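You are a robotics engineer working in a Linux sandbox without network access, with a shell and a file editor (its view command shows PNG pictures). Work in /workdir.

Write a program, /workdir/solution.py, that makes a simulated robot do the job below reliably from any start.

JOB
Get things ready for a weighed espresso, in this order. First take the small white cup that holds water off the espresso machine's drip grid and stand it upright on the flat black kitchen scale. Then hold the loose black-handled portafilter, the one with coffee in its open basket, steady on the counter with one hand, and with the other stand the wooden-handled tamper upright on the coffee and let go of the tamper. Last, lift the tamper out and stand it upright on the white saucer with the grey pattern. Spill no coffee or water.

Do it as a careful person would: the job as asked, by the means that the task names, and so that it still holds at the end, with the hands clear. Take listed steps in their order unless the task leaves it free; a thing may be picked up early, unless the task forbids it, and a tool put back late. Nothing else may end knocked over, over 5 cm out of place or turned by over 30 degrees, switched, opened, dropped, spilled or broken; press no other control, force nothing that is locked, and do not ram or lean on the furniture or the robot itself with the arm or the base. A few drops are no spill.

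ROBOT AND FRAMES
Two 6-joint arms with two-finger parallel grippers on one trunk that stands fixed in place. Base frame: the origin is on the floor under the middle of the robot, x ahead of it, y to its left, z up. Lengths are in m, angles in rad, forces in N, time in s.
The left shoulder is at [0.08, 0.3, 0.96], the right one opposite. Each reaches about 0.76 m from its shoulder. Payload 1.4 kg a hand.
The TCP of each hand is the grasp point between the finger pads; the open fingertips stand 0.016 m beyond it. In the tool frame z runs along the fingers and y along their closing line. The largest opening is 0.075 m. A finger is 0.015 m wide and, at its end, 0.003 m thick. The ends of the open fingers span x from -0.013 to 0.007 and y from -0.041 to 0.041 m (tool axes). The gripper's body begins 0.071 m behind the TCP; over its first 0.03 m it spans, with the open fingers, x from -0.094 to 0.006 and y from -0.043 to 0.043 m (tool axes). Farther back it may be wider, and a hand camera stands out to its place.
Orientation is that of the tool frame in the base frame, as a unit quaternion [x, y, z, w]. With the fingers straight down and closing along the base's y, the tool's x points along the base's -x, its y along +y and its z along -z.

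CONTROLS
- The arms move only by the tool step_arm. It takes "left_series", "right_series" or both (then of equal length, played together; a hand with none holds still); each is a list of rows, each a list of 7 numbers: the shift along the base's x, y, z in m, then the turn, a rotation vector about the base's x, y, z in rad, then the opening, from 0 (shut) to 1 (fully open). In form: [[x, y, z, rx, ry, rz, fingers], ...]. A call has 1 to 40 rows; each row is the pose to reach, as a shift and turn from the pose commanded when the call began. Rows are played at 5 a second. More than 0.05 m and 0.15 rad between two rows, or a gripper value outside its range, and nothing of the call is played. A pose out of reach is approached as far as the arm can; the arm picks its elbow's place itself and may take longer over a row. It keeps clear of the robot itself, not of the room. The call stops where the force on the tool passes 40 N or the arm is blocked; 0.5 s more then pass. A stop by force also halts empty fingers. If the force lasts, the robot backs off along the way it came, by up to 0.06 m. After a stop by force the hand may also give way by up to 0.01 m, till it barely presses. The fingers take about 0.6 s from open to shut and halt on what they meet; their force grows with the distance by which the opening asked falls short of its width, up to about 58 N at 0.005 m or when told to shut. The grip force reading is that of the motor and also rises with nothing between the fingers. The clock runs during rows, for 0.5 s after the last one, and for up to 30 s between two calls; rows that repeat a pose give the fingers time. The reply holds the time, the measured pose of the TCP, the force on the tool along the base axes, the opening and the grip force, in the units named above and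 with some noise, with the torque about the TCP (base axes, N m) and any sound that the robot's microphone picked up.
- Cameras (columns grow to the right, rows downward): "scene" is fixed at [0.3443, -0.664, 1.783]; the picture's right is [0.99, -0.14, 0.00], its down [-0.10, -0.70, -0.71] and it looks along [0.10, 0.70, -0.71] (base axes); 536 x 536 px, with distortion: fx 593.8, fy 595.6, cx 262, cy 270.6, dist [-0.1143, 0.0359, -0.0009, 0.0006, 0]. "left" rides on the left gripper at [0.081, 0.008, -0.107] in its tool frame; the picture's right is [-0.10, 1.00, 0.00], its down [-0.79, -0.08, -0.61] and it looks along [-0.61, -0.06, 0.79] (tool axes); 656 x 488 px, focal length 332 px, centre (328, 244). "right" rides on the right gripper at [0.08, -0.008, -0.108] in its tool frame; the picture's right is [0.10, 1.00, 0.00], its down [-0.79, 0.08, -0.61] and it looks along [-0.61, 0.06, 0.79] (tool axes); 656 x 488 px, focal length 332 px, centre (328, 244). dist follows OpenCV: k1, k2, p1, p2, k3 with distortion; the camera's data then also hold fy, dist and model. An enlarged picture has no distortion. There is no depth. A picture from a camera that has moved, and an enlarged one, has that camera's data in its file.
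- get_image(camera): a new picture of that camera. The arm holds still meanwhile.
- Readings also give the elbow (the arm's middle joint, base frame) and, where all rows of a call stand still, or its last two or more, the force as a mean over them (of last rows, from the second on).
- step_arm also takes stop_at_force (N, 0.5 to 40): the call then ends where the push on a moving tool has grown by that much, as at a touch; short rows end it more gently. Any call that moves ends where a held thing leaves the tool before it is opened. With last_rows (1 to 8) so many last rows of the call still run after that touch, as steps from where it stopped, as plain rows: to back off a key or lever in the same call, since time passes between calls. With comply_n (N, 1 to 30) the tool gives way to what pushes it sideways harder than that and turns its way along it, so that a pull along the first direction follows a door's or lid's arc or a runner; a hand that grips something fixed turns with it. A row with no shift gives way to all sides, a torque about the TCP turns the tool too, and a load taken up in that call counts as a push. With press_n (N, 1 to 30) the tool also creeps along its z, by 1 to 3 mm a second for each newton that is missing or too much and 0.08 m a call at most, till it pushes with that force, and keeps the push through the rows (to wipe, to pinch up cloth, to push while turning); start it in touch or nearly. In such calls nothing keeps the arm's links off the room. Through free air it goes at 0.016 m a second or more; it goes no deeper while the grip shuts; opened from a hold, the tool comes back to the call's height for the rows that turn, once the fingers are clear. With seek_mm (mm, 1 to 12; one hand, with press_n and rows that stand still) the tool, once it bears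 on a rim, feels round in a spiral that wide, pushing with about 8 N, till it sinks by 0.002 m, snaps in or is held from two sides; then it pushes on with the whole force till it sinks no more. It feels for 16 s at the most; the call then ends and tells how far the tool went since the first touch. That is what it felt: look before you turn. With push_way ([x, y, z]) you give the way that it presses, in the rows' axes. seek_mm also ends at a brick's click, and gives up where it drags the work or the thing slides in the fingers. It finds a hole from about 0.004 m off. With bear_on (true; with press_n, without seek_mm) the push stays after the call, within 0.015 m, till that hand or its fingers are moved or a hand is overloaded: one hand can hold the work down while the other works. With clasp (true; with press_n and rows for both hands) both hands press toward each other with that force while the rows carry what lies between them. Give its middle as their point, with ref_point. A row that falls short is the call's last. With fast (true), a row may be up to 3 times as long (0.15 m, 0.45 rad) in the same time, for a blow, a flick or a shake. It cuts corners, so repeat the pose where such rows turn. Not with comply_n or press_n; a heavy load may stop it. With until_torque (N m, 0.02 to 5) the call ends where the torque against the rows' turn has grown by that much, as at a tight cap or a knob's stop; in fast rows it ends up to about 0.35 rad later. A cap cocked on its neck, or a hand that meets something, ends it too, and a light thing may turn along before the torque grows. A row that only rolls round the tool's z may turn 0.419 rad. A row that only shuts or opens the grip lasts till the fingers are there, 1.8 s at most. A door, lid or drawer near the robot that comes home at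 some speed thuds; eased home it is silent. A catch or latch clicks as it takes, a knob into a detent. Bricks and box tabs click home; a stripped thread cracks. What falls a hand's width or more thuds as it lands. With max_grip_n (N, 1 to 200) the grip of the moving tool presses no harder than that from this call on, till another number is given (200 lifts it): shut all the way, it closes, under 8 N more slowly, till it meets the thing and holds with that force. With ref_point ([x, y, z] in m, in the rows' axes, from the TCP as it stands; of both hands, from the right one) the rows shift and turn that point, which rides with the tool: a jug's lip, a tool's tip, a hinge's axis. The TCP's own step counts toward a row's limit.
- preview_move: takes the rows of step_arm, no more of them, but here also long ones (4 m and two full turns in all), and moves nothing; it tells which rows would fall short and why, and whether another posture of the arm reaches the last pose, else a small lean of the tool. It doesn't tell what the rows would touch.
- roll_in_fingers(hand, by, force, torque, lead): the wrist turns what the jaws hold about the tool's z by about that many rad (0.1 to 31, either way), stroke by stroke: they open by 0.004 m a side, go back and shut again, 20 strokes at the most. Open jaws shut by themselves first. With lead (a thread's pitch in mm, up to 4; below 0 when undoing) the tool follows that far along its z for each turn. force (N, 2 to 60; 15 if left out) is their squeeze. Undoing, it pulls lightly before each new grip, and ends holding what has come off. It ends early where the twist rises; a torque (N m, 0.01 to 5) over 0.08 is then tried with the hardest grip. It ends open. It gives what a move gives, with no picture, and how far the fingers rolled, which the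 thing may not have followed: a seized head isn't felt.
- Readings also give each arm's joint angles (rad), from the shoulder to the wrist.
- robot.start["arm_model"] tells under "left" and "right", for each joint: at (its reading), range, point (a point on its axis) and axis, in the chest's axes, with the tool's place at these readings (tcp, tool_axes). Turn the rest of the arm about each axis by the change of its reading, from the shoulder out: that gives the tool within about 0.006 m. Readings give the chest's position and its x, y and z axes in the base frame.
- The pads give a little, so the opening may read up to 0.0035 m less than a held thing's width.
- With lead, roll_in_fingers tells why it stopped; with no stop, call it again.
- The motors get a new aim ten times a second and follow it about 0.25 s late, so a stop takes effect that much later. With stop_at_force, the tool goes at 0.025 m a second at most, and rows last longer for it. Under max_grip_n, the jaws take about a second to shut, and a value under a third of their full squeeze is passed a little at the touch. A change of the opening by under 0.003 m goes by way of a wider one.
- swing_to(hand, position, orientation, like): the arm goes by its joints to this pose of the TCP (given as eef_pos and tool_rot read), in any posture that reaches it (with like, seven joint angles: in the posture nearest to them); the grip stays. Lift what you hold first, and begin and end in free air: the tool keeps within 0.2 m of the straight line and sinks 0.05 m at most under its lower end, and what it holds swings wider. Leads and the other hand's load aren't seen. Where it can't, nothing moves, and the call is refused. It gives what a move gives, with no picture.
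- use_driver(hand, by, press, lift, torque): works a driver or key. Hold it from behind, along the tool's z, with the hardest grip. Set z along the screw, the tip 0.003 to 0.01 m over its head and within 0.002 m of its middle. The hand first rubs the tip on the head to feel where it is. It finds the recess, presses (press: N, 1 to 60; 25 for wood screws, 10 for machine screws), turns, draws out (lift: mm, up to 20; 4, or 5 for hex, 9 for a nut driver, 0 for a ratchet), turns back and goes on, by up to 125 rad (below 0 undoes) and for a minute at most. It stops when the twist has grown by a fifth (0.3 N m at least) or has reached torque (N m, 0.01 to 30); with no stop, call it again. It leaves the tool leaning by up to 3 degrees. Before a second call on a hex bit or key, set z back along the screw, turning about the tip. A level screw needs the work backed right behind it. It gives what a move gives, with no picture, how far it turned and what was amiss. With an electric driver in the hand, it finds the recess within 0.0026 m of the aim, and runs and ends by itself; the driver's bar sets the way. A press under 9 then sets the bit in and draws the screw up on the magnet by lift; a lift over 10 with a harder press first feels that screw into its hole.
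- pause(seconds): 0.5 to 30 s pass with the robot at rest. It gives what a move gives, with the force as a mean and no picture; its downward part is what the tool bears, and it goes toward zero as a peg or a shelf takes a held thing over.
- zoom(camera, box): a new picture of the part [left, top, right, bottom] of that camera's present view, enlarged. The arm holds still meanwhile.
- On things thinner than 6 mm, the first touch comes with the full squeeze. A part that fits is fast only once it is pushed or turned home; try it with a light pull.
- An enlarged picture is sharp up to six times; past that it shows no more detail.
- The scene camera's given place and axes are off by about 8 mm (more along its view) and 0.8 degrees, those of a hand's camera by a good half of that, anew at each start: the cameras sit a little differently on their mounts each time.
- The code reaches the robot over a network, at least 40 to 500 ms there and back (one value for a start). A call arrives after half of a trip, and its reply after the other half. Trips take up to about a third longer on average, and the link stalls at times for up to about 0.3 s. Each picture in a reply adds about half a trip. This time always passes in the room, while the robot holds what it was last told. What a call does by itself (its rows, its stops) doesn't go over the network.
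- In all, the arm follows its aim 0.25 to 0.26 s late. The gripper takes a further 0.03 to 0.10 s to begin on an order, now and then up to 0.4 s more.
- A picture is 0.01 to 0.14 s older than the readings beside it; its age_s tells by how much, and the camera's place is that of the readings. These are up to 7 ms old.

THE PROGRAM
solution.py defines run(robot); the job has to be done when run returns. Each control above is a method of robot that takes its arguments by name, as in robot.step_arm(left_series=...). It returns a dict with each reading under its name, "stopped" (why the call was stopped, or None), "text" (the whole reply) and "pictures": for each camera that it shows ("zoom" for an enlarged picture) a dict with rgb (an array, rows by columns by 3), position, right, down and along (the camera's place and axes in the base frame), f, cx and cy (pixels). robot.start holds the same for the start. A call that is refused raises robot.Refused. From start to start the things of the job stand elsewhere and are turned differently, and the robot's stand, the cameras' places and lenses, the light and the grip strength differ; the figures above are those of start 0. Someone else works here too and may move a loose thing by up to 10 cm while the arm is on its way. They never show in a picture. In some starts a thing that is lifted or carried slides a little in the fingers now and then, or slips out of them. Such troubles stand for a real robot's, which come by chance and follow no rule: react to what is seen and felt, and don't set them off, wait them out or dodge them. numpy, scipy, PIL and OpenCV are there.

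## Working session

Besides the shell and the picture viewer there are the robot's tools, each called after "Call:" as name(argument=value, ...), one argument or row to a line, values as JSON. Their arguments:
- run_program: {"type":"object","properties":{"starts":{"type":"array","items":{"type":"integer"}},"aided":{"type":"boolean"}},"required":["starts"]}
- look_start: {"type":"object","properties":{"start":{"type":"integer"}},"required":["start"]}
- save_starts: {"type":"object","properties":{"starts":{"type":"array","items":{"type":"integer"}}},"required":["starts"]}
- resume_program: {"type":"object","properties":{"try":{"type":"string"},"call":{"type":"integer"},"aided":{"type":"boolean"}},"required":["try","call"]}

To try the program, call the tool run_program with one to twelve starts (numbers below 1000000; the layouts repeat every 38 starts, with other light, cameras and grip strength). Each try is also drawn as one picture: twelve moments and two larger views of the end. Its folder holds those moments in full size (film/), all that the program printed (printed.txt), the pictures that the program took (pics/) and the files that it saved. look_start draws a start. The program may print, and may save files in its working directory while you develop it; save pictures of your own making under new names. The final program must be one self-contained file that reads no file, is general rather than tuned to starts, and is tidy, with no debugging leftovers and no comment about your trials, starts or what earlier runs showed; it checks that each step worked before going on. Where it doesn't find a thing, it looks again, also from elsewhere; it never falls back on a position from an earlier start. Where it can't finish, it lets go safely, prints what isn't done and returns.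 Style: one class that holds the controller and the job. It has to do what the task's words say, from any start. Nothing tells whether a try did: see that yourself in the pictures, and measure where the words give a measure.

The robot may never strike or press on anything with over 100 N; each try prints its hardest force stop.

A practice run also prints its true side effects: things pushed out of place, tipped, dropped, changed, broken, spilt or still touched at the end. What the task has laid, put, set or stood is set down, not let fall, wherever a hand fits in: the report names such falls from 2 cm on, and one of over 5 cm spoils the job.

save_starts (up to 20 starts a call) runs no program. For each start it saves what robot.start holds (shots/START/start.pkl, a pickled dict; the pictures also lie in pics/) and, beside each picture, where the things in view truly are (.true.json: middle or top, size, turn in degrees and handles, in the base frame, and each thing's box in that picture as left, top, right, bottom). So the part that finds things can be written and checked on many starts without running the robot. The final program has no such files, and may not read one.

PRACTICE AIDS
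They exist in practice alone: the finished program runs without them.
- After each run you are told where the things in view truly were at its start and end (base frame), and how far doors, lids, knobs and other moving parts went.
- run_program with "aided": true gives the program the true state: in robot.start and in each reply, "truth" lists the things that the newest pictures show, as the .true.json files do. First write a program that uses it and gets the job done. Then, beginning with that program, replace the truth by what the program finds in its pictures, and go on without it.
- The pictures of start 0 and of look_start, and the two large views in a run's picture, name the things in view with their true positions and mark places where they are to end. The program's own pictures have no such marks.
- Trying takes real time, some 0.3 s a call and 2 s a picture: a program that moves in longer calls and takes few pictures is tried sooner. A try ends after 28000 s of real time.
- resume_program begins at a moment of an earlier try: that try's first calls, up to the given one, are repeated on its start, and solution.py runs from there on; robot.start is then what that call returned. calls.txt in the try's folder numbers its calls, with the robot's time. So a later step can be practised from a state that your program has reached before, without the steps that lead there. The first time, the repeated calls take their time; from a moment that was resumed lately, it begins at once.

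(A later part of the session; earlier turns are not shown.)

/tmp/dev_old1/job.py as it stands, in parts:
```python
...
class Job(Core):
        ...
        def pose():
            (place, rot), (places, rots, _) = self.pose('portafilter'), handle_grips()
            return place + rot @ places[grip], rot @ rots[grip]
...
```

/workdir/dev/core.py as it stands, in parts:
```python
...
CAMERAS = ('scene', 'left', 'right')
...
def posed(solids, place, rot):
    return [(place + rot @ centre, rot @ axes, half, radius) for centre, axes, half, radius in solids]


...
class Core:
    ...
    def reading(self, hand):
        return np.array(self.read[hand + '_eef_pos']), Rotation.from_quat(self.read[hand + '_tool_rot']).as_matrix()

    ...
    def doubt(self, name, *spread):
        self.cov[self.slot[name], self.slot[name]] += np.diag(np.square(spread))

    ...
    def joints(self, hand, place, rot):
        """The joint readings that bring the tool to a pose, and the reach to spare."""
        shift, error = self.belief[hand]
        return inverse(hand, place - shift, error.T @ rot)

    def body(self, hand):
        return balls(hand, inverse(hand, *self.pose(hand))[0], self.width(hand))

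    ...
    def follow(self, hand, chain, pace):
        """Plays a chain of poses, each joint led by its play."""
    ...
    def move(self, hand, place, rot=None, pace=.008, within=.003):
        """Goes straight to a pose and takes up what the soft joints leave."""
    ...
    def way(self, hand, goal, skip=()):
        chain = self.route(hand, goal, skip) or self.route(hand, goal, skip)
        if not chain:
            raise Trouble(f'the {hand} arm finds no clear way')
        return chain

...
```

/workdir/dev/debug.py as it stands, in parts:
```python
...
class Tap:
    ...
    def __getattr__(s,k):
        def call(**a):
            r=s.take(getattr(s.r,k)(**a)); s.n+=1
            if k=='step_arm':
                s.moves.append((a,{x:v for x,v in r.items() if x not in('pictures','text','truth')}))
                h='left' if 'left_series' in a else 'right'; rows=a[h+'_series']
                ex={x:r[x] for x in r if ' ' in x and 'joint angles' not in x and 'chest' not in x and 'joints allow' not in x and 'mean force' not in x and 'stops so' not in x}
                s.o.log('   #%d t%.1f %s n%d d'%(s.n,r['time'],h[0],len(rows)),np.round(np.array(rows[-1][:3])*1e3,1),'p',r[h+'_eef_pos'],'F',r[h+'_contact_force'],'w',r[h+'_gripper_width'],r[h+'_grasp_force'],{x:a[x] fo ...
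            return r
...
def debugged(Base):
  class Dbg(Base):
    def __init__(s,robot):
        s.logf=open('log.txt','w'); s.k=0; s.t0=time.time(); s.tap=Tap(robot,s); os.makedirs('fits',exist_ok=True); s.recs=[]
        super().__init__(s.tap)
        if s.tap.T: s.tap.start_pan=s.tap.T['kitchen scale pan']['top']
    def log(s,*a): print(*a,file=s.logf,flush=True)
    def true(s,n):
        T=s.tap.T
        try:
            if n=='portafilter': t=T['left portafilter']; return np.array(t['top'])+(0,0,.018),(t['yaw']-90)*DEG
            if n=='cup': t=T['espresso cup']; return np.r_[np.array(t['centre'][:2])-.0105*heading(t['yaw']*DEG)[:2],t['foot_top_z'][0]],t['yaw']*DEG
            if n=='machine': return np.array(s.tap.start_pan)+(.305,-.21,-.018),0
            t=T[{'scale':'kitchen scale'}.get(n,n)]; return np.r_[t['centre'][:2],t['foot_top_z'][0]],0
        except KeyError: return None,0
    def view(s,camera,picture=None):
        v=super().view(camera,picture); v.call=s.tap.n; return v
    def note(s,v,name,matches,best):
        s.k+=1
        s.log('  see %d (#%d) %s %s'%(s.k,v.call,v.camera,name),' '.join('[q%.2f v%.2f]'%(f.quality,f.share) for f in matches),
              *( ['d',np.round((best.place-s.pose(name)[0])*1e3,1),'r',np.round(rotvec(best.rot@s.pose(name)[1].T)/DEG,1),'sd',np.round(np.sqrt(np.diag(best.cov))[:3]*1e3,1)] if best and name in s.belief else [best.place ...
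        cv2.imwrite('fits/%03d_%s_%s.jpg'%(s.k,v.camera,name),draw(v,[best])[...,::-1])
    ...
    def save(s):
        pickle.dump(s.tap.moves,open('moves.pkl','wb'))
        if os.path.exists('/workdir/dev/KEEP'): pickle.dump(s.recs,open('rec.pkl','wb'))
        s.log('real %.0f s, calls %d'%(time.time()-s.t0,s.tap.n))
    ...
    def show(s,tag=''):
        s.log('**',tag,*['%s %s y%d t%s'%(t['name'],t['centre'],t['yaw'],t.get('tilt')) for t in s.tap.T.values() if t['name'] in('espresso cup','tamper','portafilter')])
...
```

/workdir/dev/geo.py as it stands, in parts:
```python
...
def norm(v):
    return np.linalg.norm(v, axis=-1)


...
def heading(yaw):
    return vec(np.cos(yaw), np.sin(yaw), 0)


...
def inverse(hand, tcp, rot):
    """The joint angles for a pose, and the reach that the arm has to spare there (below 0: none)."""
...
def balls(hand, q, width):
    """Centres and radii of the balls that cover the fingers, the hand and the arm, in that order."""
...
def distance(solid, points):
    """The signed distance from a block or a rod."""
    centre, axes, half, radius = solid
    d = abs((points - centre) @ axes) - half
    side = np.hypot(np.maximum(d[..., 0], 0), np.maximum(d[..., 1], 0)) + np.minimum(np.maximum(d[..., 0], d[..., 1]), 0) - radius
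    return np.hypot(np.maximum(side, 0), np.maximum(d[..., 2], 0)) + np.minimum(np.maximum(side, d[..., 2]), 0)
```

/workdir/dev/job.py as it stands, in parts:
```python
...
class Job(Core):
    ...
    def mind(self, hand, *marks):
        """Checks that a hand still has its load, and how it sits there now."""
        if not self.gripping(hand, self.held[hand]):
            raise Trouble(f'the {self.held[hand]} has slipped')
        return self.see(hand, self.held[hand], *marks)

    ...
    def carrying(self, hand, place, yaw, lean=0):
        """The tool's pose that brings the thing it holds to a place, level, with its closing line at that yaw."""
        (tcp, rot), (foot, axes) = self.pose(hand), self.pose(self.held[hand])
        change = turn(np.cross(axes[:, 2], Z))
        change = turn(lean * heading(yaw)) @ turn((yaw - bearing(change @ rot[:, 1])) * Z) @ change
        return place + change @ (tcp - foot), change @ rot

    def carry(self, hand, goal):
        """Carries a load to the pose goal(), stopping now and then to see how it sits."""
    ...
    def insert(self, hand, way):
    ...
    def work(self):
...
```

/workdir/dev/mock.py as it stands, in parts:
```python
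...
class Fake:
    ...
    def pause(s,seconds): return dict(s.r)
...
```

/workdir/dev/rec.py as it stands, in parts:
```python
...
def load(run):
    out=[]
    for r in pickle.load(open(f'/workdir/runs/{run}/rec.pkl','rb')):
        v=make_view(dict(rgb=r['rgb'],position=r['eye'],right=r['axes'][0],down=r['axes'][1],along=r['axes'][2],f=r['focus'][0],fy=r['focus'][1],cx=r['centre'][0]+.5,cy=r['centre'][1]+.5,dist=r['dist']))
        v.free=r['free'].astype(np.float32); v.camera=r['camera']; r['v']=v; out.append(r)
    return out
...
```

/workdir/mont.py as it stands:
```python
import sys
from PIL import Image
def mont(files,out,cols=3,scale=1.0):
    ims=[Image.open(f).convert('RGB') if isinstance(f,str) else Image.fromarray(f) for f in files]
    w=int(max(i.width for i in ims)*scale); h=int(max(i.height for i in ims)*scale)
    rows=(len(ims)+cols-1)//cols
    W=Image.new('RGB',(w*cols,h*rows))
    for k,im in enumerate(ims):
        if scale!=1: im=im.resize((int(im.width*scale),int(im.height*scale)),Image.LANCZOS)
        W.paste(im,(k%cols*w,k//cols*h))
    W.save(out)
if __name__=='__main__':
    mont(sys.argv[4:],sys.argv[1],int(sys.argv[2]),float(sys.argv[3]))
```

```bash
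cd /workdir/dev && python3 - <<'E'
s=open('debug.py').read()
s=s.replace("""        def call(**a):
            r=s.take""","""        def call(**a):
            s.o.checkpoint()
            r=s.take""")
s=s.replace("""    def log(s,*a): print(*a,file=s.logf,flush=True)
""","""    def log(s,*a): print(*a,file=s.logf,flush=True)
    def checkpoint(s):
        d={k:v for k,v in s.__dict__.items() if k not in('logf','tap','recs','robot','ck')}; d['read']={k:v for k,v in d['read'].items() if k not in('pictures','truth')}
        with open('ck.pkl','ab') as f: pickle.dump((s.tap.n,d,s.tap.T,getattr(s.tap,'start_pan',None)),f)
    @classmethod
    def resumed(cls,robot,run,call):
        s=cls.__new__(cls)
        with open(f'/workdir/runs/{run}/ck.pkl','rb') as f:
            while True:
                n,d,T,pan=pickle.load(f)
                if n==call: break
        s.__dict__.update(d); s.logf=open('log.txt','w'); s.t0=time.time(); s.robot=s.tap=Tap(robot,s); s.tap.T={**T,**s.tap.T}; s.tap.start_pan=pan; s.tap.n=call
        os.makedirs('fits',exist_ok=True); s.recs=[]
        return s
""")
s=s.replace("if s.tap.T: s.tap.start_pan=s.tap.T['kitchen scale pan']['top']\n    def log","if s.tap.T: s.tap.start_pan=s.tap.T['kitchen scale pan']['top']\n    def log")
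open('debug.py','w').write(s)
E
cat > /tmp/replay.py <<'E'
import sys,glob,json; sys.path.insert(0,'/workdir/dev')
from debug import *
from job import Job
from PIL import Image
run=sys.argv[1]; D='/workdir/runs/'+run
def pic(f):
    d=json.load(open(f[:-4]+'.json')); d['rgb']=np.array(Image.open(f).convert('RGB')); return d
class R:
    Refused=ValueError
    def __init__(s):
        s.m=pickle.load(open(D+'/moves.pkl','rb')); s.start=dict(s.m.pop(0)[1],pictures={c:pic(f'{D}/pics/000_{c}.png') for c in CAMERAS})
        s.p=[f for f in sorted(glob.glob(D+'/pics/*.png')) if '/000_' not in f]
    def step_arm(s,**a):
        b,r=s.m.pop(0); assert a.keys()==b.keys(),(a.keys(),b.keys()); return r
    def get_image(s,camera):
        f=s.p.pop(0); assert camera in f; return dict(pictures={camera:pic(f)})
os.makedirs('/tmp/rp',exist_ok=True); os.chdir('/tmp/rp'); os.system('rm -f ck.pkl')
b=debugged(Job)(R()); b.work()
E
cd /tmp && time timeout 570 python3 /tmp/replay.py 018_start10 2>&1 | tail -5; grep -c . /tmp/rp/log.txt; grep "over" /tmp/rp/log.txt | cut -c1-100
```

```text
    ~~~~~~~~~~~~~~^^
  File "/workdir/dev/debug.py", line 32, in checkpoint
    with open('ck.pkl','ab') as f: pickle.dump((s.tap.n,d,s.tap.T,getattr(s.tap,'start_pan',None)),f)
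                                   ~~~~~~~~~~~^^^^^^^^^^^^^^^^^^^^^^^^^^^^^^^^^^^^^^^^^^^^^^^^^^^^^^^
AttributeError: Can't get local object 'Tap.__getattr__.<locals>.call'
0
real	0m1.781s
user	0m1.464s
sys	0m0.434s
```

```bash
cd /workdir/dev && sed -i "s/getattr(s.tap,'start_pan',None)/s.tap.__dict__.get('start_pan')/" debug.py && cd /tmp && time timeout 570 python3 /tmp/replay.py 018_start10 2>&1 | tail -5; grep -c . /tmp/rp/log.txt; grep "over" /tmp/rp/log.txt | cut -c1-100; ls -la /tmp/rp/ck.pkl
```

```text
Trouble with standing the tamper on the coffee: the tamper is not where it was.
Trouble with standing the tamper on the saucer: the tamper is not to be seen.
369
** over [ 4.8696 -1.603  16.9859]
** over [-0.3513 -0.3002 10.7177]
** over [-0.3146 -0.2085  5.9378]
-rw-r--r-- 1 agent agent 4637370 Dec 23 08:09 /tmp/rp/ck.pkl
real	1m31.454s
user	1m25.823s
sys	0m5.828s
```

```bash
cd /workdir && cp /tmp/rp/ck.pkl runs/018_start10/ && cp solution.py dev/main_aided.py && cat > solution.py <<'E'
import sys; sys.path.insert(0,'/workdir/dev')
from debug import *
from job import Job
def run(robot):
    b=debugged(Job).resumed(robot,'018_start10',94)
    THINGS['portafilter'].share=.15
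    hand='left'; way=(40.5*DEG,0)
    pf=lambda: b.pose('portafilter')[0]
    def miss(tag):
        b.mind(hand,'portafilter')
        m=b.pose('tamper')[0]-pf(); t=b.true('tamper')[0]-b.true('portafilter')[0]
        b.log('REL',tag,np.round(m*1e3,1),'true',np.round(t*1e3,1)); return m
    try:
        b.carry(hand, lambda: b.carrying(hand, pf()+.018*Z+.065*heading(way[0])-.02*heading(way[0]-np.pi/2), *way))
        miss('side')
        for h in .012,.005,.004:
            b.move(hand,*b.carrying(hand,pf()+h*Z,*way),pace=.005,within=.0015); miss('hover')
        b.move(hand,*b.carrying(hand,pf()+.003*Z+.002*X,*way),pace=.005,within=.001); miss('off')
        r=b.robot.step_arm(left_series=[[0]*7]*5,press_n=6,seek_mm=6,push_way=[0,0,-1]); b.log(r['text'])
        b.read.update(r); b.doubt('tamper',.01,.01,.02,.1,.1,.1); miss('sought')
        b.show('sought')
    except Exception: b.log(traceback.format_exc()); print('EXC')
    b.save()
E
```

```text
(no output)
```

Call:
resume_program(
  try="018_start10",
  call=94,
  aided=true,
)

```text
start 10: the program ran to its end; ended at 301 s after 17 calls; force stops 0; side effects: left portafilter is still touched; tamper is still touched; picture: runs/019_start10/film.png
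truly, at the start (base frame, m): espresso cup middle [0.772, 0.237, 1.032], turned -98.0 degrees; kitchen scale pan top [0.478, 0.28, 0.923], turned -90.0 degrees; portafilter middle [0.444, -0.001, 0.938], turned -98.0 degrees; tamper middle [0.406, 0.141, 0.948], turned -79.0 degrees; left portafilter top [0.514, -0.011, 0.955], turned -98.0 degrees; saucer middle [0.531, -0.151, 0.913], turned -163.0 degrees; kitchen scale tare button middle [0.374, 0.225, 0.924], slid to -0.0 (shut 0.0, open 0.002); kitchen scale middle [0.46, 0.28, 0.914], turned -90.0 degrees; steel milk jug middle [0.598, -0.43, 0.96], turned -95.0 degrees; dosing cup middle [0.6, -0.58, 0.935], turned -90.0 degrees; dry rag middle [0.668, 0.131, 0.917], its own corners [[0.611, 0.19, 0.908], [0.607, 0.18, 0.914], [0.591, 0.169, 0.915], [0.612, 0.189, 0.924]], 29% lying open
truly, at the end (base frame, m): espresso cup middle [0.493, 0.276, 0.95], turned -48.0 degrees; portafilter middle [0.444, -0.001, 0.938], turned -98.0 degrees; tamper middle [0.517, -0.011, 1.015], turned -112.0 degrees; left portafilter top [0.514, -0.011, 0.955], turned -98.0 degrees; saucer middle [0.531, -0.151, 0.913], turned -163.0 degrees; kitchen scale tare button middle [0.374, 0.225, 0.924], slid to -0.0 (shut 0.0, open 0.002); dry rag middle [0.668, 0.131, 0.917], its own corners [[0.611, 0.19, 0.908], [0.607, 0.18, 0.914], [0.591, 0.169, 0.915], [0.612, 0.189, 0.924]], 29% lying open; portafilter middle [0.714, 0.082, 1.123], turned -100.0 degrees; steam wand rag middle [0.765, -0.101, 1.013], its own corners [[0.836, -0.059, 1.02], [0.837, -0.14, 1.015], [0.698, -0.142, 1.014], [0.697, -0.062, 1.02]], 38% lying open; kitchen scale middle [0.46, 0.28, 0.914], turned -90.0 degrees; steam wand middle [0.775,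 -0.108, 1.167], turned to -0.0 degrees (shut 0.0, open 30.0); drip grid middle [0.767, 0.229, 1.015], turned -90.0 degrees; right brew lever middle [0.747, 0.089, 1.312], turned to -28.0 degrees (shut -28.0, open 28.0); hot water spout middle [0.805, 0.235, 1.138], turned to 0.0 degrees (shut -24.0, open 24.0); steel milk jug middle [0.598, -0.43, 0.96], turned -95.0 degrees; steam wand joint middle [0.902, -0.056, 1.205], turned to -0.0 degrees (shut -15.0, open 65.0)
truly, parts that move: kitchen scale tare button slides from 0 (shut) to 2 (open) mm: -0 at the start, -0 to -0 on the way, -0 at the end; hot water spout turns from -24 (shut) to 24 (open) degrees: 0 at the start, 0 to 0 on the way, 0 at the end; left brew lever turns from -28 (shut) to 28 (open) degrees: -28 at the start, -28 to -28 on the way, -28 at the end; right brew lever turns from -28 (shut) to 28 (open) degrees: -28 at the start, -28 to -28 on the way, -28 at the end; steam wand turns from 0 (shut) to 30 (open) degrees: -0 at the start, -0 to -0 on the way, -0 at the end; top barista drawers barista drawer slides from 0 (shut) to 475 (open) mm: 0 at the start, 0 to 0 on the way, 0 at the end; second barista drawers barista drawer slides from 0 (shut) to 475 (open) mm: 0 at the start, 0 to 0 on the way, 0 at the end; coffee cupboard door turns from 0 (shut) to 108 (open) degrees: 0 at the start, 0 to 0 on the way, 0 at the end
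```

```bash
cd /workdir/runs/019_start10 && cut -c1-330 log.txt | grep -v '^$' | tail -62; ls fits; python3 /workdir/mont.py /tmp/a.png 3 0.7 $(ls fits/*portafilter.jpg | head -9)
```

```text
     -> [ 0.5196 -0.0152  0.9711] err [ 5.6 -4.2 -1.9] tilt [-0.4 -1.2] cam b [-9.3 -4.1  3.4] w [-3.4 -3.3  1. ]
REL side [26.4 56.7  0.6] true [30. 54. -3.]
   #98 t262.9 l n18 d [-29.9 -59.2  16.6] p [0.5295, -0.0107, 1.0508] F [-3.7, 2.8, -6.4] w 0.0418 49.6   
   #99 t264.8 l n5 d [ -4.3   5.1 -24.2] p [0.5263, -0.008, 1.0347] F [4.8, -2.7, 0.4] w 0.0418 49.7   
  see 82 (#100) left tamper [q0.84 v0.87] [q0.81 v0.87] [q0.84 v0.88] d [-7.4  3.8 -9.3] r [ 0.7  1.6 -4.1] sd [0.4 0.4 0.3]
   MOVED tamper [-0.0074  0.0038 -0.0093  0.0119  0.0278 -0.0708]
     -> [ 0.5128 -0.0101  0.9703] err [-0.2  0.9 -0.7] tilt [0.  1.8] cam b [-9.3 -4.1  3.4] w [-3.4 -3.3  1. ]
  see 83 (#100) left portafilter [q0.90 v0.23] [q0.86 v0.23] [q0.91 v0.24] d [-3.9  5.   0.3] r [ 0.3  0.1 -2.8] sd [0.6 0.5 0.5]
     -> [ 0.5193 -0.0151  0.9711] err [ 5.3 -4.1 -1.9] tilt [-0.5 -1.2] cam b [-5.9 -8.3  3.4] w [-3.6 -3.2  0.6]
REL hover [-3.2  0.5 -0.9] true [-1.  0. -2.]
   #101 t268.0 l n3 d [ 4.2  0.5 17.4] p [0.5286, -0.008, 1.0346] F [2.2, -0.6, -3.3] w 0.0418 50.2   
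   #102 t269.5 l n3 d [-3.   0.2 10.3] p [0.5267, -0.0072, 1.0493] F [3.7, -2.1, -3.0] w 0.0418 49.8   
   #103 t271.2 l n4 d [  3.   -0.4 -12.8] p [0.5278, -0.0077, 1.0396] F [0.1, 0.0, -3.0] w 0.0418 50.1   
  see 84 (#104) left tamper [q0.89 v0.87] [q0.90 v0.87] [q0.87 v0.87] d [-0.3  0.4 -0. ] r [ 0.6  0.9 -3. ] sd [0.4 0.4 0.2]
     -> [ 0.5198 -0.015   0.975 ] err [ 2.8 -5.  -2. ] tilt [0.  0.3] cam b [-5.9 -8.3  3.4] w [-3.6 -3.2  0.6]
  see 85 (#104) left portafilter [q0.85 v0.21] [q0.98 v0.20] [q0.96 v0.20] d [-1.1  0.3 -1.1] r [-0.7 -0.9 -0.8] sd [0.6 0.7 0.5]
     -> [ 0.5193 -0.0151  0.9711] err [ 5.3 -4.1 -1.9] tilt [-0.5 -1.2] cam b [-4.6 -8.7  4.4] w [-3.5 -3.1  0.6]
REL hover [ 1.6 -0.3  4.9] true [3. 1. 4.]
   #105 t274.2 l n2 d [-2.8 -0.5 -0.7] p [0.5262, -0.007, 1.0348] F [10.2, -5.9, 0.6] w 0.0418 49.6   
   #106 t275.4 l n2 d [-0.4  0.   3.9] p [0.5258, -0.0075, 1.0349] F [2.7, -1.5, -3.5] w 0.0418 49.9   
  see 86 (#107) left tamper [q0.91 v0.87] [q0.91 v0.86] [q0.91 v0.87] d [-0.3 -0.  -0. ] r [0.4 0.3 2.9] sd [0.4 0.4 0.2]
     -> [ 0.5189 -0.0151  0.9712] err [ 3.9 -5.1 -1.8] tilt [0.3 0.6] cam b [-4.6 -8.7  4.4] w [-3.5 -3.1  0.6]
  see 87 (#107) left portafilter [q0.92 v0.24] [q0.96 v0.23] [q0.86 v0.23] d [-1.7  0.5  0.4] r [ 1.9  0.1 -2. ] sd [0.5 0.6 0.5]
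     -> [ 0.5192 -0.0151  0.9711] err [ 5.2 -4.1 -1.9] tilt [-0.7 -1.2] cam b [-3.3 -8.5  4.2] w [-3.9 -3.1  0.6]
REL hover [ 0.9 -0.1 -0.1] true [1. 1. 0.]
   #108 t278.6 l n2 d [1.1 1.3 2.7] p [0.5264, -0.0068, 1.037] F [0.9, -0.1, -5.4] w 0.0418 49.8   
  see 88 (#109) left tamper [q0.92 v0.87] [q0.92 v0.87] [q0.92 v0.87] d [ 0.1 -0.2  0.5] r [-0.1  0.   1.2] sd [0.4 0.4 0.3]
     -> [ 0.5211 -0.0148  0.9735] err [ 6.1 -4.8 -1.5] tilt [0.  0.2] cam b [-3.3 -8.5  4.2] w [-3.9 -3.1  0.6]
  see 89 (#109) left portafilter [q0.90 v0.23] [q0.89 v0.23] [q0.88 v0.23] d [ 1.3 -0.2 -0.4] r [-0.8 -0.5 -1.6] sd [0.5 0.6 0.5]
     -> [ 0.5192 -0.0151  0.9711] err [ 5.2 -4.1 -1.9] tilt [-0.6 -1.1] cam b [-3.8 -8.5  4.4] w [-3.8 -3.   0.6]
REL off [1.3 0.4 2.5] true [1. 1. 2.]
   #110 t300.2 l n5 d [0. 0. 0.] p [0.5283, -0.005, 1.027] F [-3.7, -0.8, 1.6] w 0.0418 50.1 {'press_n': 6, 'seek_mm': 6, 'push_way': [0, 0, -1]}  {'the left tool went since the first touch': [-0.0034, 0.0017, -0.0003]}
time: 300.2
left_eef_pos: [0.5283, -0.005, 1.027]
left_tool_rot: [0.398, 0.784, -0.184, 0.439]
left_contact_force: [-3.7, -0.8, 1.6]
left_mean force: [2.02, -2.74, 3.22]
left_wrist_torque: [-0.02, -0.17, 0.04]
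left_gripper_width: 0.0418
left_grasp_force: 50.1
left_joint angles: [0.51, 0.454, 0.0, 1.358, 0.368, 1.274, -0.274]
left_elbow: [0.1781, 0.234, 1.197]
right_eef_pos: [0.4083, 0.0043, 0.9353]
right_tool_rot: [0.082, 0.867, -0.007, 0.491]
right_contact_force: [-1.5, 0.8, 0.9]
right_mean force: [-0.68, 0.06, 1.17]
right_wrist_torque: [-0.06, 0.05, 0.04]
right_gripper_width: 0.024
right_grasp_force: 50.2
right_joint angles: [0.941, 0.335, 0.0, 1.854, 0.264, 2.405, 0.813]
right_elbow: [0.1229, -0.2141, 1.2091]
left joints allow a turn about the tool's z of: [1.745, -2.269]
the left tool went since the first touch: [-0.0034, 0.0017, -0.0003]
chest position: [-0.0002, -0.0003, 0.9601]
chest axes: [[1.0, 0.0, 0.0001], [0.0, 1.0, 0.0001], [-0.0001, -0.0001, 1.0]]
  see 90 (#111) left tamper [q0.95 v0.45] [q0.98 v0.44] [q0.98 v0.44] d [ 8.7 -1.1 -9.8] r [-3.7 -6.5  2.5] sd [0.6 0.8 0.3]
     -> [ 0.529  -0.0156  0.964 ] err [12.  -4.6 -5. ] tilt [ 0.1 -6.2] cam b [-3.8 -8.5  4.4] w [-3.8 -3.   0.6]
  see 91 (#111) left portafilter [q1.03 v0.22] [q0.94 v0.22] [q1.01 v0.22] d [ 2.3  2.9 -6.7] r [0.5 0.7 1.1] sd [0.5 0.6 0.3]
     -> [ 0.5193 -0.015   0.9711] err [ 5.3 -4.  -1.9] tilt [-1.1 -1.2] cam b [-5.6 -9.3  8. ] w [-3.3 -3.2  1.1]
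REL sought [ 8.  -0.8 -3.6] true [ 3.  0. -4.]
** sought espresso cup [0.493, 0.276, 0.95] y-48 t0 portafilter [0.444, -0.001, 0.938] y-98 t2 tamper [0.517, -0.011, 1.015] y-112 t5
real 131 s, calls 111
079_left_tamper.jpg
080_left_tamper.jpg
081_left_portafilter.jpg
082_left_tamper.jpg
083_left_portafilter.jpg
084_left_tamper.jpg
085_left_portafilter.jpg
086_left_tamper.jpg
087_left_portafilter.jpg
088_left_tamper.jpg
089_left_portafilter.jpg
090_left_tamper.jpg
091_left_portafilter.jpg
```

```bash
cd /workdir/runs/019_start10 && head -14 log.txt | cut -c1-200
```

```text
   #95 t255.5 l n14 d [ 81.8   1.7 -85.5] p [0.5543, 0.0471, 1.0269] F [12.6, -5.9, 0.8] w 0.0418 49.9   
  see 79 (#96) left tamper [q0.89 v0.86] [q0.87 v0.86] [q0.87 v0.86] d [ 4.7 -2.4  5.8] r [-0.3 -0.2  0.9] sd [0.4 0.5 0.3]
     -> [0.5478 0.0458 0.9712] err [ -3.2   5.8 -24.8] tilt [-0.1  4.3] cam b [-2.3 -2.8 10.5] w [-3.7 -4.   1. ]
  see 80 (#97) left tamper [q0.88 v0.87] [q0.88 v0.87] [q0.88 v0.87] d [ 6.2 -3.3  7.4] r [-1.6 -2.5  1.3] sd [0.4 0.5 0.3]
   MOVED tamper [ 0.0062 -0.0033  0.0074 -0.0275 -0.0434  0.022 ]
     -> [0.5539 0.0426 0.9787] err [ 9.9 -0.4  8.7] tilt [-0.4  1.6] cam b [-2.3 -2.8 10.5] w [-3.6 -3.9  0.9]
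  see 81 (#97) left portafilter [q0.93 v0.49] [q0.88 v0.49] [q0.97 v0.48] d [8.5 1.3 7.4] r [-0.4 -2.2 -0.1] sd [0.2 0.9 0.5]
     -> [ 0.5196 -0.0152  0.9711] err [ 5.6 -4.2 -1.9] tilt [-0.4 -1.2] cam b [-9.3 -4.1  3.4] w [-3.4 -3.3  1. ]
REL side [26.4 56.7  0.6] true [30. 54. -3.]
   #98 t262.9 l n18 d [-29.9 -59.2  16.6] p [0.5295, -0.0107, 1.0508] F [-3.7, 2.8, -6.4] w 0.0418 49.6   
   #99 t264.8 l n5 d [ -4.3   5.1 -24.2] p [0.5263, -0.008, 1.0347] F [4.8, -2.7, 0.4] w 0.0418 49.7   
  see 82 (#100) left tamper [q0.84 v0.87] [q0.81 v0.87] [q0.84 v0.88] d [-7.4  3.8 -9.3] r [ 0.7  1.6 -4.1] sd [0.4 0.4 0.3]
   MOVED tamper [-0.0074  0.0038 -0.0093  0.0119  0.0278 -0.0708]
     -> [ 0.5128 -0.0101  0.9703] err [-0.2  0.9 -0.7] tilt [0.  1.8] cam b [-9.3 -4.1  3.4] w [-3.4 -3.3  1. ]
```

View /tmp/a.png

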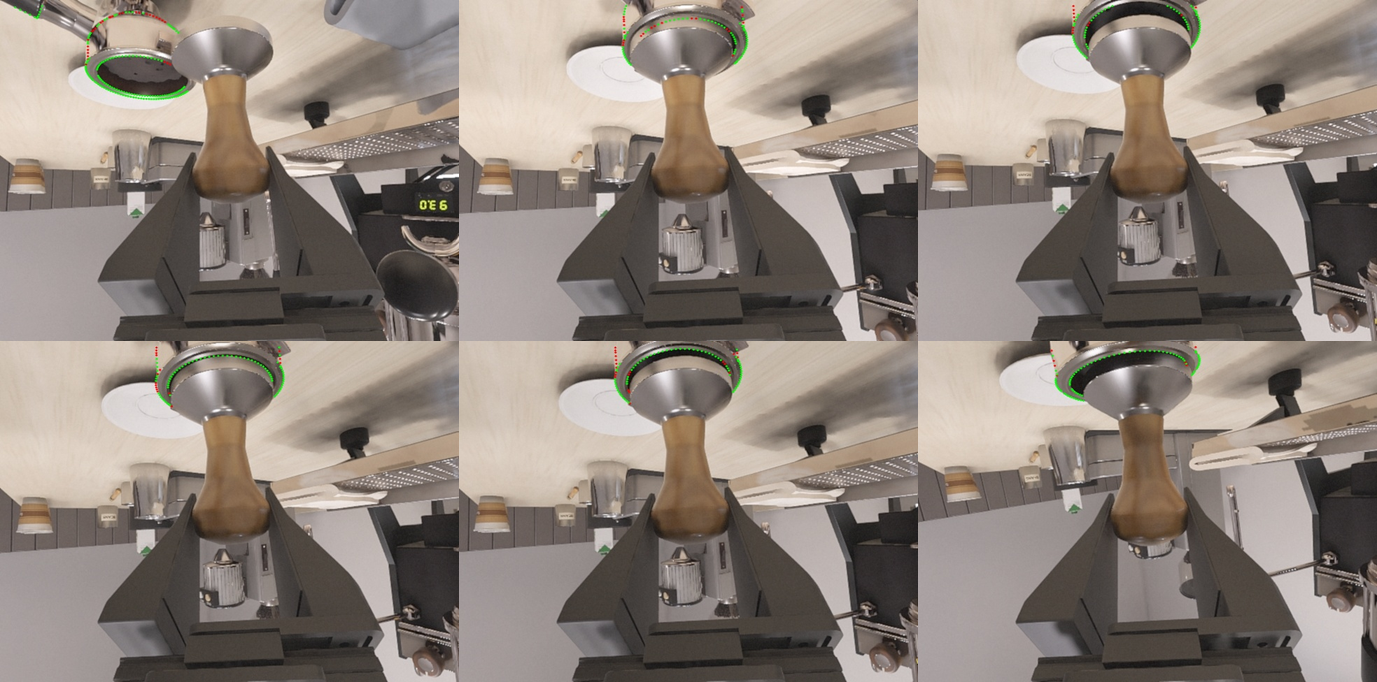

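```bash
cd /workdir/runs/019_start10 && ls pics; for f in pics/*left.json; do echo -n "$f "; python3 -c "
import json,sys; d=json.load(open('$f')); print(d['position'],d['along'],d.get('age_s'))"; done; cat calls.txt | tail -18 | tr '\n' ';'; cd /workdir/dev; python3 - <<'E'
from debug import *
m=pickle.load(open('/workdir/runs/019_start10/moves.pkl','rb'))
prev=m[0][1]
m0=pickle.load(open('/workdir/runs/018_start10/moves.pkl','rb'))
print([k for k in prev])
for a,r in m[1:4]:
    print(np.round(np.array(a['left_series'])[:,:6]*1e3,1)); print(r['left_eef_pos'],r['left_joint angles'],r.get('left_mean force'))
E
```

```text
119_scene.json
119_scene.png
121_left.json
121_left.png
122_left.json
122_left.png
126_left.json
126_left.png
130_left.json
130_left.png
133_left.json
133_left.png
135_left.json
135_left.png
139_left.json
139_left.png
pics/121_left.json [0.4787, 0.1534, 1.0594] [0.5743, -0.7948, -0.1962] 0.095
pics/122_left.json [0.4814, 0.152, 1.0624] [0.5785, -0.7973, -0.1721] 0.091
pics/126_left.json [0.4478, 0.0993, 1.0624] [0.5786, -0.7953, -0.1814] 0.075
pics/130_left.json [0.4476, 0.0991, 1.0631] [0.5915, -0.7921, -0.1506] 0.074
pics/133_left.json [0.4465, 0.1, 1.0582] [0.5842, -0.7976, -0.1501] 0.079
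pics/135_left.json [0.4464, 0.1001, 1.0601] [0.59, -0.7943, -0.1451] 0.097
pics/139_left.json [0.4514, 0.1063, 1.0204] [0.5621, -0.8237, 0.0743] 0.095
94 251.1 s get_image;95 255.5 s step_arm;96 255.8 s get_image;97 257.1 s get_image;98 262.9 s step_arm;99 264.8 s step_arm;100 265.2 s get_image;101 268.0 s step_arm;102 269.5 s step_arm;103 271.2 s step_arm;104 271.6 s get_image;105 274.2 s step_arm;106 275.4 s step_arm;107 275.8 s get_image;108 278.6 s step_arm;109 278.9 s get_image;110 300.2 s step_arm;111 300.5 s get_image;['stopped', 'time', 'left_eef_pos', 'left_tool_rot', 'left_contact_force', 'left_wrist_torque', 'left_gripper_width', 'left_grasp_force', 'left_joint angles', 'left_elbow', 'right_eef_pos', 'right_tool_rot', 'right_contact_force', 'right_wrist_torque', 'right_gripper_width', 'right_grasp_force', 'right_joint angles', 'right_elbow', 'chest position', 'chest axes', 'taken', 'arm_model']
[[  3.8   6.5   0.9  -2.3 -14.7  35.2]
 [  7.   10.3  -7.    4.4 -16.3  62.1]
 [ 11.2  15.2 -17.2  13.2 -18.4  97.1]
 [ 15.4  20.2 -27.3  22.  -20.5 132.1]
 [ 19.6  25.1 -37.5  30.8 -22.6 167. ]
 [ 23.7  30.  -47.6  39.6 -24.7 202. ]
 [ 32.8  25.4 -57.9  47.4  -9.2 165.3]
 [ 42.5  20.7 -63.1  46.2  -7.2 132.9]
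 [ 52.3  16.  -68.3  44.9  -5.2 100.5]
 [ 62.   11.3 -73.4  43.6  -3.2  68.1]
 [ 71.7   6.6 -78.6  42.3  -1.2  35.6]
 [ 79.1   3.  -82.7  41.4   0.3  10.7]
 [ 81.8   1.7 -85.5  40.9   1.   -1.8]
 [ 81.8   1.7 -85.5  40.9   1.   -1.8]]
[0.5543, 0.0471, 1.0269] [0.401, 0.871, 0.0, 0.482, 1.159, 1.241, -0.349] None
[[ -1.5  -4.2   5.7  -3.7 -15.4   5.5]
 [ -2.7  -6.5   6.1  -4.2 -17.    5.4]
 [ -4.4  -9.9   6.8  -4.9 -19.4   5.3]
 [ -6.4 -13.8   7.6  -5.7 -22.1   5.1]
 [ -8.4 -17.6   8.4  -6.5 -24.9   4.9]
 [-10.4 -21.5   9.1  -7.3 -27.6   4.8]
 [-12.4 -25.3   9.9  -8.1 -30.3   4.6]
 [-14.4 -29.2  10.7  -8.9 -33.1   4.4]
 [-16.4 -33.1  11.5  -9.7 -35.8   4.3]
 [-18.4 -36.9  12.3 -10.5 -38.5   4.1]
 [-20.4 -40.8  13.  -11.3 -41.3   4. ]
 [-22.4 -44.6  13.8 -12.1 -44.    3.8]
 [-24.4 -48.5  14.6 -12.9 -46.7   3.6]
 [-26.4 -52.4  15.4 -13.7 -49.4   3.5]
 [-28.2 -55.8  16.1 -14.4 -51.9   3.3]
 [-29.4 -58.   16.5 -14.9 -53.5   3.2]
 [-29.9 -59.2  16.6 -15.1 -54.3   3.2]
 [-29.9 -59.2  16.6 -15.1 -54.3   3.2]]
[0.5295, -0.0107, 1.0508] [0.536, 0.768, 0.0, 0.613, 1.019, 1.335, -0.26] None
[[ -3.8  -0.1 -14.8  14.7  44.5  -6.5]
 [ -2.2   4.3 -17.9  17.7  55.3   2.5]
 [ -3.4   4.5 -21.   20.8  66.    2.7]
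 [ -4.3   5.1 -24.2  23.9  76.7   3.7]
 [ -4.3   5.1 -24.2  23.9  76.7   3.7]]
[0.5263, -0.008, 1.0347] [0.532, 0.778, 0.0, 0.641, 1.03, 1.33, -0.251] None
```

```bash
cd /workdir && cat > solution.py <<'E'
import sys; sys.path.insert(0,'/workdir/dev')
from debug import *
from job import Job
def run(robot):
    b=debugged(Job).resumed(robot,'018_start10',94)
    m=pickle.load(open('/workdir/runs/019_start10/moves.pkl','rb'))
    def tt(r): return [(t['centre'],t['foot_top_z'],t.get('tilt')) for t in r.get('truth',[]) if t['name']=='tamper']
    r=robot.step_arm(**m[1][0]); b.log(r['time'],r['left_eef_pos'],r['left_contact_force'],tt(r),r['text'])
    for k in range(4):
        r=robot.get_image(camera='left'); p=r['pictures']['left']; b.log(r.get('time'),p['position'],p['along'],tt(r))
    for k in range(3):
        r=robot.pause(seconds=.5); b.log(r['time'],r['left_eef_pos'],r['left_contact_force'],tt(r))
E
```

```text
(no output)
```

Call:
resume_program(
  try="018_start10",
  call=94,
  aided=true,
)

```text
start 10: the program ran to its end; ended at 261 s after 8 calls; force stops 0; side effects: left portafilter is still touched; tamper is still touched; picture: runs/020_start10/film.png
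truly, at the start (base frame, m): espresso cup middle [0.772, 0.237, 1.032], turned -98.0 degrees; kitchen scale pan top [0.478, 0.28, 0.923], turned -90.0 degrees; portafilter middle [0.444, -0.001, 0.938], turned -98.0 degrees; tamper middle [0.406, 0.141, 0.948], turned -79.0 degrees; left portafilter top [0.514, -0.011, 0.955], turned -98.0 degrees; saucer middle [0.531, -0.151, 0.913], turned -163.0 degrees; kitchen scale tare button middle [0.374, 0.225, 0.924], slid to -0.0 (shut 0.0, open 0.002); kitchen scale middle [0.46, 0.28, 0.914], turned -90.0 degrees; steel milk jug middle [0.598, -0.43, 0.96], turned -95.0 degrees; dosing cup middle [0.6, -0.58, 0.935], turned -90.0 degrees; dry rag middle [0.668, 0.131, 0.917], its own corners [[0.611, 0.19, 0.908], [0.607, 0.18, 0.914], [0.591, 0.169, 0.915], [0.612, 0.189, 0.924]], 29% lying open
truly, at the end (base frame, m): espresso cup middle [0.493, 0.276, 0.95], turned -48.0 degrees; portafilter middle [0.444, -0.001, 0.938], turned -98.0 degrees; tamper middle [0.544, 0.044, 1.015], turned -110.0 degrees; left portafilter top [0.514, -0.011, 0.955], turned -98.0 degrees; saucer middle [0.531, -0.151, 0.913], turned -163.0 degrees; dry rag middle [0.668, 0.131, 0.917], its own corners [[0.611, 0.19, 0.908], [0.607, 0.18, 0.914], [0.591, 0.169, 0.915], [0.612, 0.189, 0.924]], 29% lying open; portafilter middle [0.714, 0.082, 1.123], turned -100.0 degrees; kitchen scale tare button middle [0.374, 0.225, 0.924], slid to -0.0 (shut 0.0, open 0.002); steam wand rag middle [0.765, -0.101, 1.013], its own corners [[0.836, -0.059, 1.02], [0.837, -0.14, 1.015], [0.698, -0.142, 1.014], [0.697, -0.062, 1.02]], 38% lying open; kitchen scale middle [0.46, 0.28, 0.914], turned -90.0 degrees; drip grid middle [0.767, 0.229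, 1.015], turned -90.0 degrees; steam wand middle [0.775, -0.108, 1.167], turned to -0.0 degrees (shut 0.0, open 30.0); right group heater switch middle [0.875, 0.063, 1.056], turned to -20.0 degrees (shut 20.0, open -20.0); hot water spout middle [0.805, 0.235, 1.138], turned to 0.0 degrees (shut -24.0, open 24.0); right temperature down key middle [0.884, 0.045, 1.066], slid to -0.0 (shut 0.0, open 0.001); right temperature up key middle [0.884, 0.034, 1.066], slid to -0.0 (shut 0.0, open 0.001)
truly, parts that move: kitchen scale tare button slides from 0 (shut) to 2 (open) mm: -0 at the start, -0 to -0 on the way, -0 at the end; right brew lever turns from -28 (shut) to 28 (open) degrees: -28 at the start, -28 to -28 on the way, -28 at the end; steam wand turns from 0 (shut) to 30 (open) degrees: -0 at the start, -0 to -0 on the way, -0 at the end; hot water spout turns from -24 (shut) to 24 (open) degrees: 0 at the start, 0 to 0 on the way, 0 at the end; steam knob turns from 0 (shut) to 120 (open) degrees: 0 at the start, 0 to 0 on the way, 0 at the end; steam wand joint turns from -15 (shut) to 65 (open) degrees: -0 at the start, -0 to -0 on the way, -0 at the end; right group heater switch turns from 20 (shut) to -20 (open) degrees: -20 at the start, -20 to -20 on the way, -20 at the end; right temperature down key slides from 0 (shut) to 1 (open) mm: -0 at the start, -0 to -0 on the way, -0 at the end
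```

```bash
cd /workdir && grep -v '^right\|^chest' runs/020_start10/log.txt
```

```text
254.9 [0.5546, 0.0476, 1.0288] [10.3, -4.8, 0.9] [([0.553, 0.04, 1.055], [1.011, 1.099], 2)] time: 254.9
left_eef_pos: [0.5546, 0.0476, 1.0288]
left_tool_rot: [0.391, 0.854, -0.164, 0.301]
left_contact_force: [10.3, -4.8, 0.9]
left_wrist_torque: [0.14, 0.21, 0.08]
left_gripper_width: 0.0418
left_grasp_force: 49.9
left_joint angles: [0.401, 0.888, 0.0, 0.438, 1.185, 1.241, -0.349]
left_elbow: [0.2672, 0.2119, 1.1261]
left joints allow a turn about the tool's z of: [1.745, -0.873]
None [0.4785 0.154  1.0539] [ 0.5696 -0.792  -0.2202] [([0.555, 0.04, 1.047], [1.003, 1.092], 1)]
None [0.4796 0.1532 1.0605] [ 0.5758 -0.7945 -0.1929] [([0.551, 0.041, 1.038], [0.994, 1.081], 1)]
None [0.4797 0.1531 1.0605] [ 0.5759 -0.7946 -0.1924] [([0.543, 0.044, 1.017], [0.972, 1.062], 3)]
None [0.4822 0.1522 1.0634] [ 0.5794 -0.7967 -0.1719] [([0.544, 0.044, 1.015], [0.97, 1.06], 3)]
258.3 [0.5607, 0.0446, 1.037] [9.7, -4.9, 3.5] [([0.544, 0.044, 1.015], [0.97, 1.06], 3)]
259.7 [0.5608, 0.0446, 1.037] [9.8, -4.9, 2.6] [([0.544, 0.044, 1.015], [0.97, 1.06], 3)]
261.0 [0.5608, 0.0446, 1.037] [10.0, -4.2, 2.2] [([0.544, 0.044, 1.015], [0.97, 1.06], 3)]
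```

```bash
cd /workdir/runs/020_start10 && ls pics film && python3 /workdir/mont.py /tmp/a.png 3 0.65 $(ls pics/*left.png) $(ls film/* | tail -2); tail -9 calls.txt | tr '\n' ';'
```

```text
film:
00_250s.png
01_250s.png
02_250s.png
03_251s.png
04_251s.png
05_251s.png
06_251s.png
07_251s.png
08_251s.png
09_261s.png
10_261s.png
11_261s.png

pics:
120_scene.json
120_scene.png
122_left.json
122_left.png
123_left.json
123_left.png
124_left.json
124_left.png
125_left.json
125_left.png
94 251.1 s get_image;95 254.9 s step_arm;96 255.2 s get_image;97 255.8 s get_image;98 256.3 s get_image;99 256.8 s get_image;100 258.3 s pause;101 259.7 s pause;102 261.0 s pause;
```

View /tmp/a.png

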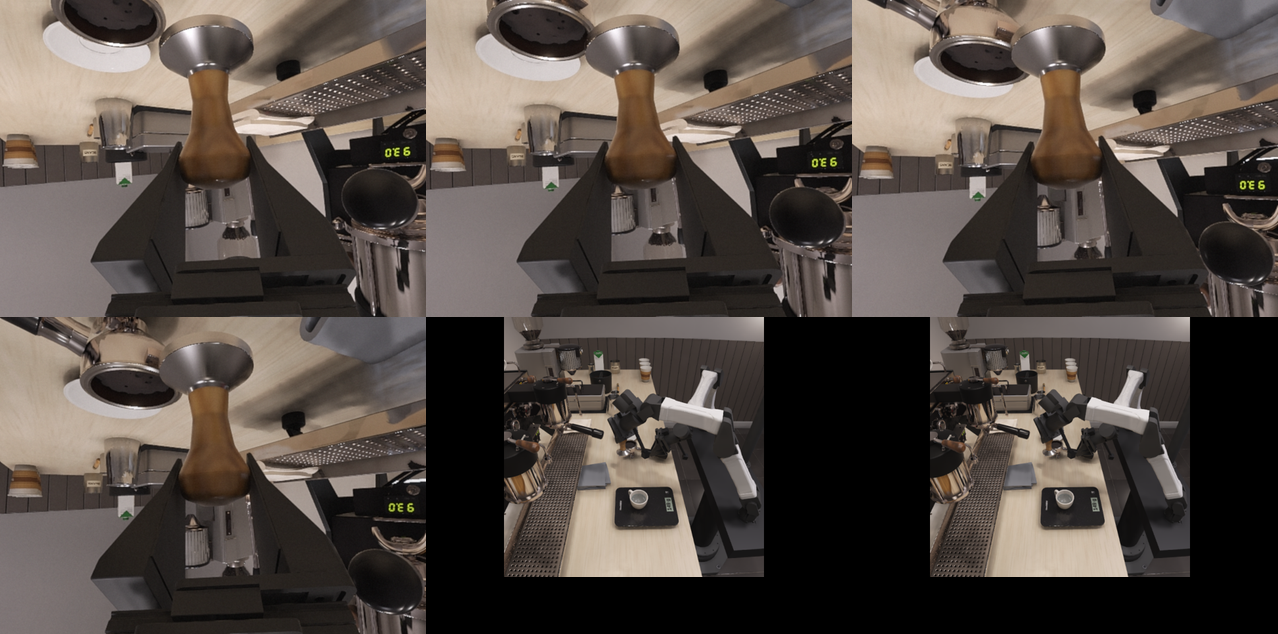

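```bash
cd /workdir/dev && cat > /tmp/c1.py <<'E'
import sys; sys.path.insert(0,'/workdir/dev')
from debug import *
from job import Job
os.chdir('/tmp/rp')
class R: start={}; Refused=ValueError
b=debugged(Job).resumed(R(),'018_start10',94)
m=pickle.load(open('/workdir/runs/019_start10/moves.pkl','rb'))
t0,R0=b.pose('left'); f0=b.pose('tamper')[0]; rel=(f0-t0)@R0
b.read.update(m[1][1]); t,Rr=b.pose('left')
print('machine',b.pose('machine')[0],'tcp',t,'foot',t+Rr@rel, b.joints('left',t,Rr))
for foot in (t+Rr@rel,(.553,.04,1.011),(.551,.041,.994),(.544,.044,.970)):
    p=np.array(foot)-Rr@rel
    q,sp=inverse('left',p,Rr); c,r=balls('left',q,.0418)
    M=posed(MACHINE,vec(.779,.07,.905),np.eye(3))
    d=np.array([distance(s,c)-r for s in M]); i=np.unravel_index(d.argmin(),d.shape); print(foot,'spare %.4f'%sp,q,'gap %.4f'%d.min(),i,(c[i[1]]-p)@Rr)
    c2,r2=b.body('right'); print('   other arm %.3f'%(norm(c[:,None]-c2)-r[:,None]-r2).min())
E
python3 /tmp/c1.py
```

```text
machine [0.7828 0.0689 0.9053] tcp [0.5519 0.0444 1.0375] foot [0.5451 0.047  0.9665] (array([ 0.4014,  0.8675,  0.4871,  1.1559,  1.2402, -0.3513]), np.float64(0.003920612132512935))
[0.5451 0.047  0.9665] spare 0.0264 [ 0.3994  0.6536  0.8828  0.8565  1.2207 -0.3162] gap 0.0185 (np.int64(2), np.int64(7)) [-0.06    0.0329 -0.062 ]
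   other arm 0.089
(0.553, 0.04, 1.011) spare -0.0079 [ 0.4063  0.9082  0.2404  1.2425  1.2254 -0.3108] gap 0.0245 (np.int64(2), np.int64(4)) [-0.0166  0.0263 -0.0307]
   other arm 0.078
(0.551, 0.041, 0.994) spare 0.0041 [ 0.406   0.8077  0.4941  1.0894  1.2253 -0.311 ] gap 0.0208 (np.int64(2), np.int64(6)) [-0.035   0.0329 -0.055 ]
   other arm 0.094
(0.544, 0.044, 0.97) spare 0.0244 [ 0.406   0.6604  0.8573  0.8735  1.2253 -0.311 ] gap 0.0222 (np.int64(2), np.int64(7)) [-0.06    0.0329 -0.062 ]
   other arm 0.089
```

```bash
cd /workdir && cat > solution.py <<'E'
import sys; sys.path.insert(0,'/workdir/dev')
from debug import *
from job import Job
def run(robot):
    b=debugged(Job).resumed(robot,'018_start10',94); h='left'
    t0,R0=b.reading(h); f0=b.true('tamper')[0]+.043*Z; rel=(f0-t0)@R0
    def rec(tag):
        t,R=b.reading(h); T=b.tap.T['tamper']
        b.log('E',tag,'t%.1f'%b.read['time'],'spare %.4f'%inverse(h,t,R)[1],'q',b.read['left_joint angles'][1:5],'true-read',np.round((T['centre']-(t+R@rel))*1e3),'tilt',T.get('tilt'),'tcp',t)
    def both(tag):
        rec(tag); b.read.update(b.robot.pause(seconds=1.5)); rec('   later')
    both('start')
    rot=aim(0,np.arcsin(-b.pose(h)[1][2,2]))
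    def at(spare,z):
        xs=np.arange(.35,.7,.0005); P=vec(xs,.28,z); s=b.joints(h,P,np.broadcast_to(rot,(len(xs),3,3)))[1]
        return P[np.nonzero(s>=spare)[0].max()]
    def go(p,pace): b.follow(h,[b.pose(h),(p,rot)],pace)
    try:
        go(vec(.42,.28,1.13),.014); both('there')
        for sp in .02,.014,.01,.007,.005,.003,.001,.005,.01,.02: go(at(sp,1.1),.008); both('to %.3f'%sp)
        for sp in .015,.008,.004:
            go(at(sp,1.16),.014); both('high %.3f'%sp)
            go(at(sp,1.07),.014); both('low %.3f'%sp)
            go(vec(.42,.28,1.1),.014); both('in')
    except Exception: b.log(traceback.format_exc())
    b.save()
E
```

```text
(no output)
```

Call:
resume_program(
  try="018_start10",
  call=94,
  aided=true,
)

```text
start 10: the program ran to its end; ended at 361 s after 41 calls; force stops 0; side effects: left portafilter is still touched; tamper is still touched; picture: runs/021_start10/film.png
truly, at the start (base frame, m): espresso cup middle [0.772, 0.237, 1.032], turned -98.0 degrees; kitchen scale pan top [0.478, 0.28, 0.923], turned -90.0 degrees; portafilter middle [0.444, -0.001, 0.938], turned -98.0 degrees; tamper middle [0.406, 0.141, 0.948], turned -79.0 degrees; left portafilter top [0.514, -0.011, 0.955], turned -98.0 degrees; saucer middle [0.531, -0.151, 0.913], turned -163.0 degrees; kitchen scale tare button middle [0.374, 0.225, 0.924], slid to -0.0 (shut 0.0, open 0.002); kitchen scale middle [0.46, 0.28, 0.914], turned -90.0 degrees; steel milk jug middle [0.598, -0.43, 0.96], turned -95.0 degrees; dosing cup middle [0.6, -0.58, 0.935], turned -90.0 degrees; dry rag middle [0.668, 0.131, 0.917], its own corners [[0.611, 0.19, 0.908], [0.607, 0.18, 0.914], [0.591, 0.169, 0.915], [0.612, 0.189, 0.924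]], 29% lying open
truly, at the end (base frame, m): espresso cup middle [0.493, 0.276, 0.95], turned -48.0 degrees; portafilter middle [0.444, -0.001, 0.938], turned -98.0 degrees; tamper middle [0.416, 0.28, 1.08], turned -60.0 degrees; left portafilter top [0.514, -0.011, 0.955], turned -98.0 degrees; saucer middle [0.531, -0.151, 0.913], turned -163.0 degrees; kitchen scale tare button middle [0.374, 0.225, 0.924], slid to -0.0 (shut 0.0, open 0.002); kitchen scale middle [0.46, 0.28, 0.914], turned -90.0 degrees; dry rag middle [0.668, 0.131, 0.917], its own corners [[0.611, 0.19, 0.908], [0.607, 0.18, 0.914], [0.591, 0.169, 0.915], [0.612, 0.189, 0.924]], 29% lying open; portafilter middle [0.714, 0.082, 1.123], turned -100.0 degrees; drip grid middle [0.767, 0.229, 1.015], turned -90.0 degrees; steam wand rag middle [0.765, -0.101, 1.013], its own corners [[0.836, -0.059, 1.02], [0.837, -0.14, 1.015], [0.698, -0.142, 1.014], [0.697, -0.062, 1.02]], 38% lying open; hot water spout middle [0.805, 0.235, 1.138], turned to 0.0 degrees (shut -24.0, open 24.0); left brew lever middle [0.747, 0.41, 1.312], turned to -28.0 degrees (shut -28.0, open 28.0); right brew lever middle [0.747, 0.089, 1.312], turned to -28.0 degrees (shut -28.0, open 28.0)
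truly, parts that move: kitchen scale tare button slides from 0 (shut) to 2 (open) mm: -0 at the start, -0 to -0 on the way, -0 at the end; right brew lever turns from -28 (shut) to 28 (open) degrees: -28 at the start, -28 to -28 on the way, -28 at the end; steam wand turns from 0 (shut) to 30 (open) degrees: -0 at the start, -0 to -0 on the way, -0 at the end; hot water spout turns from -24 (shut) to 24 (open) degrees: 0 at the start, 0 to 0 on the way, 0 at the end; steam knob turns from 0 (shut) to 120 (open) degrees: 0 at the start, 0 to 0 on the way, 0 at the end; left brew lever turns from -28 (shut) to 28 (open) degrees: -28 at the start, -28 to -28 on the way, -28 at the end
```

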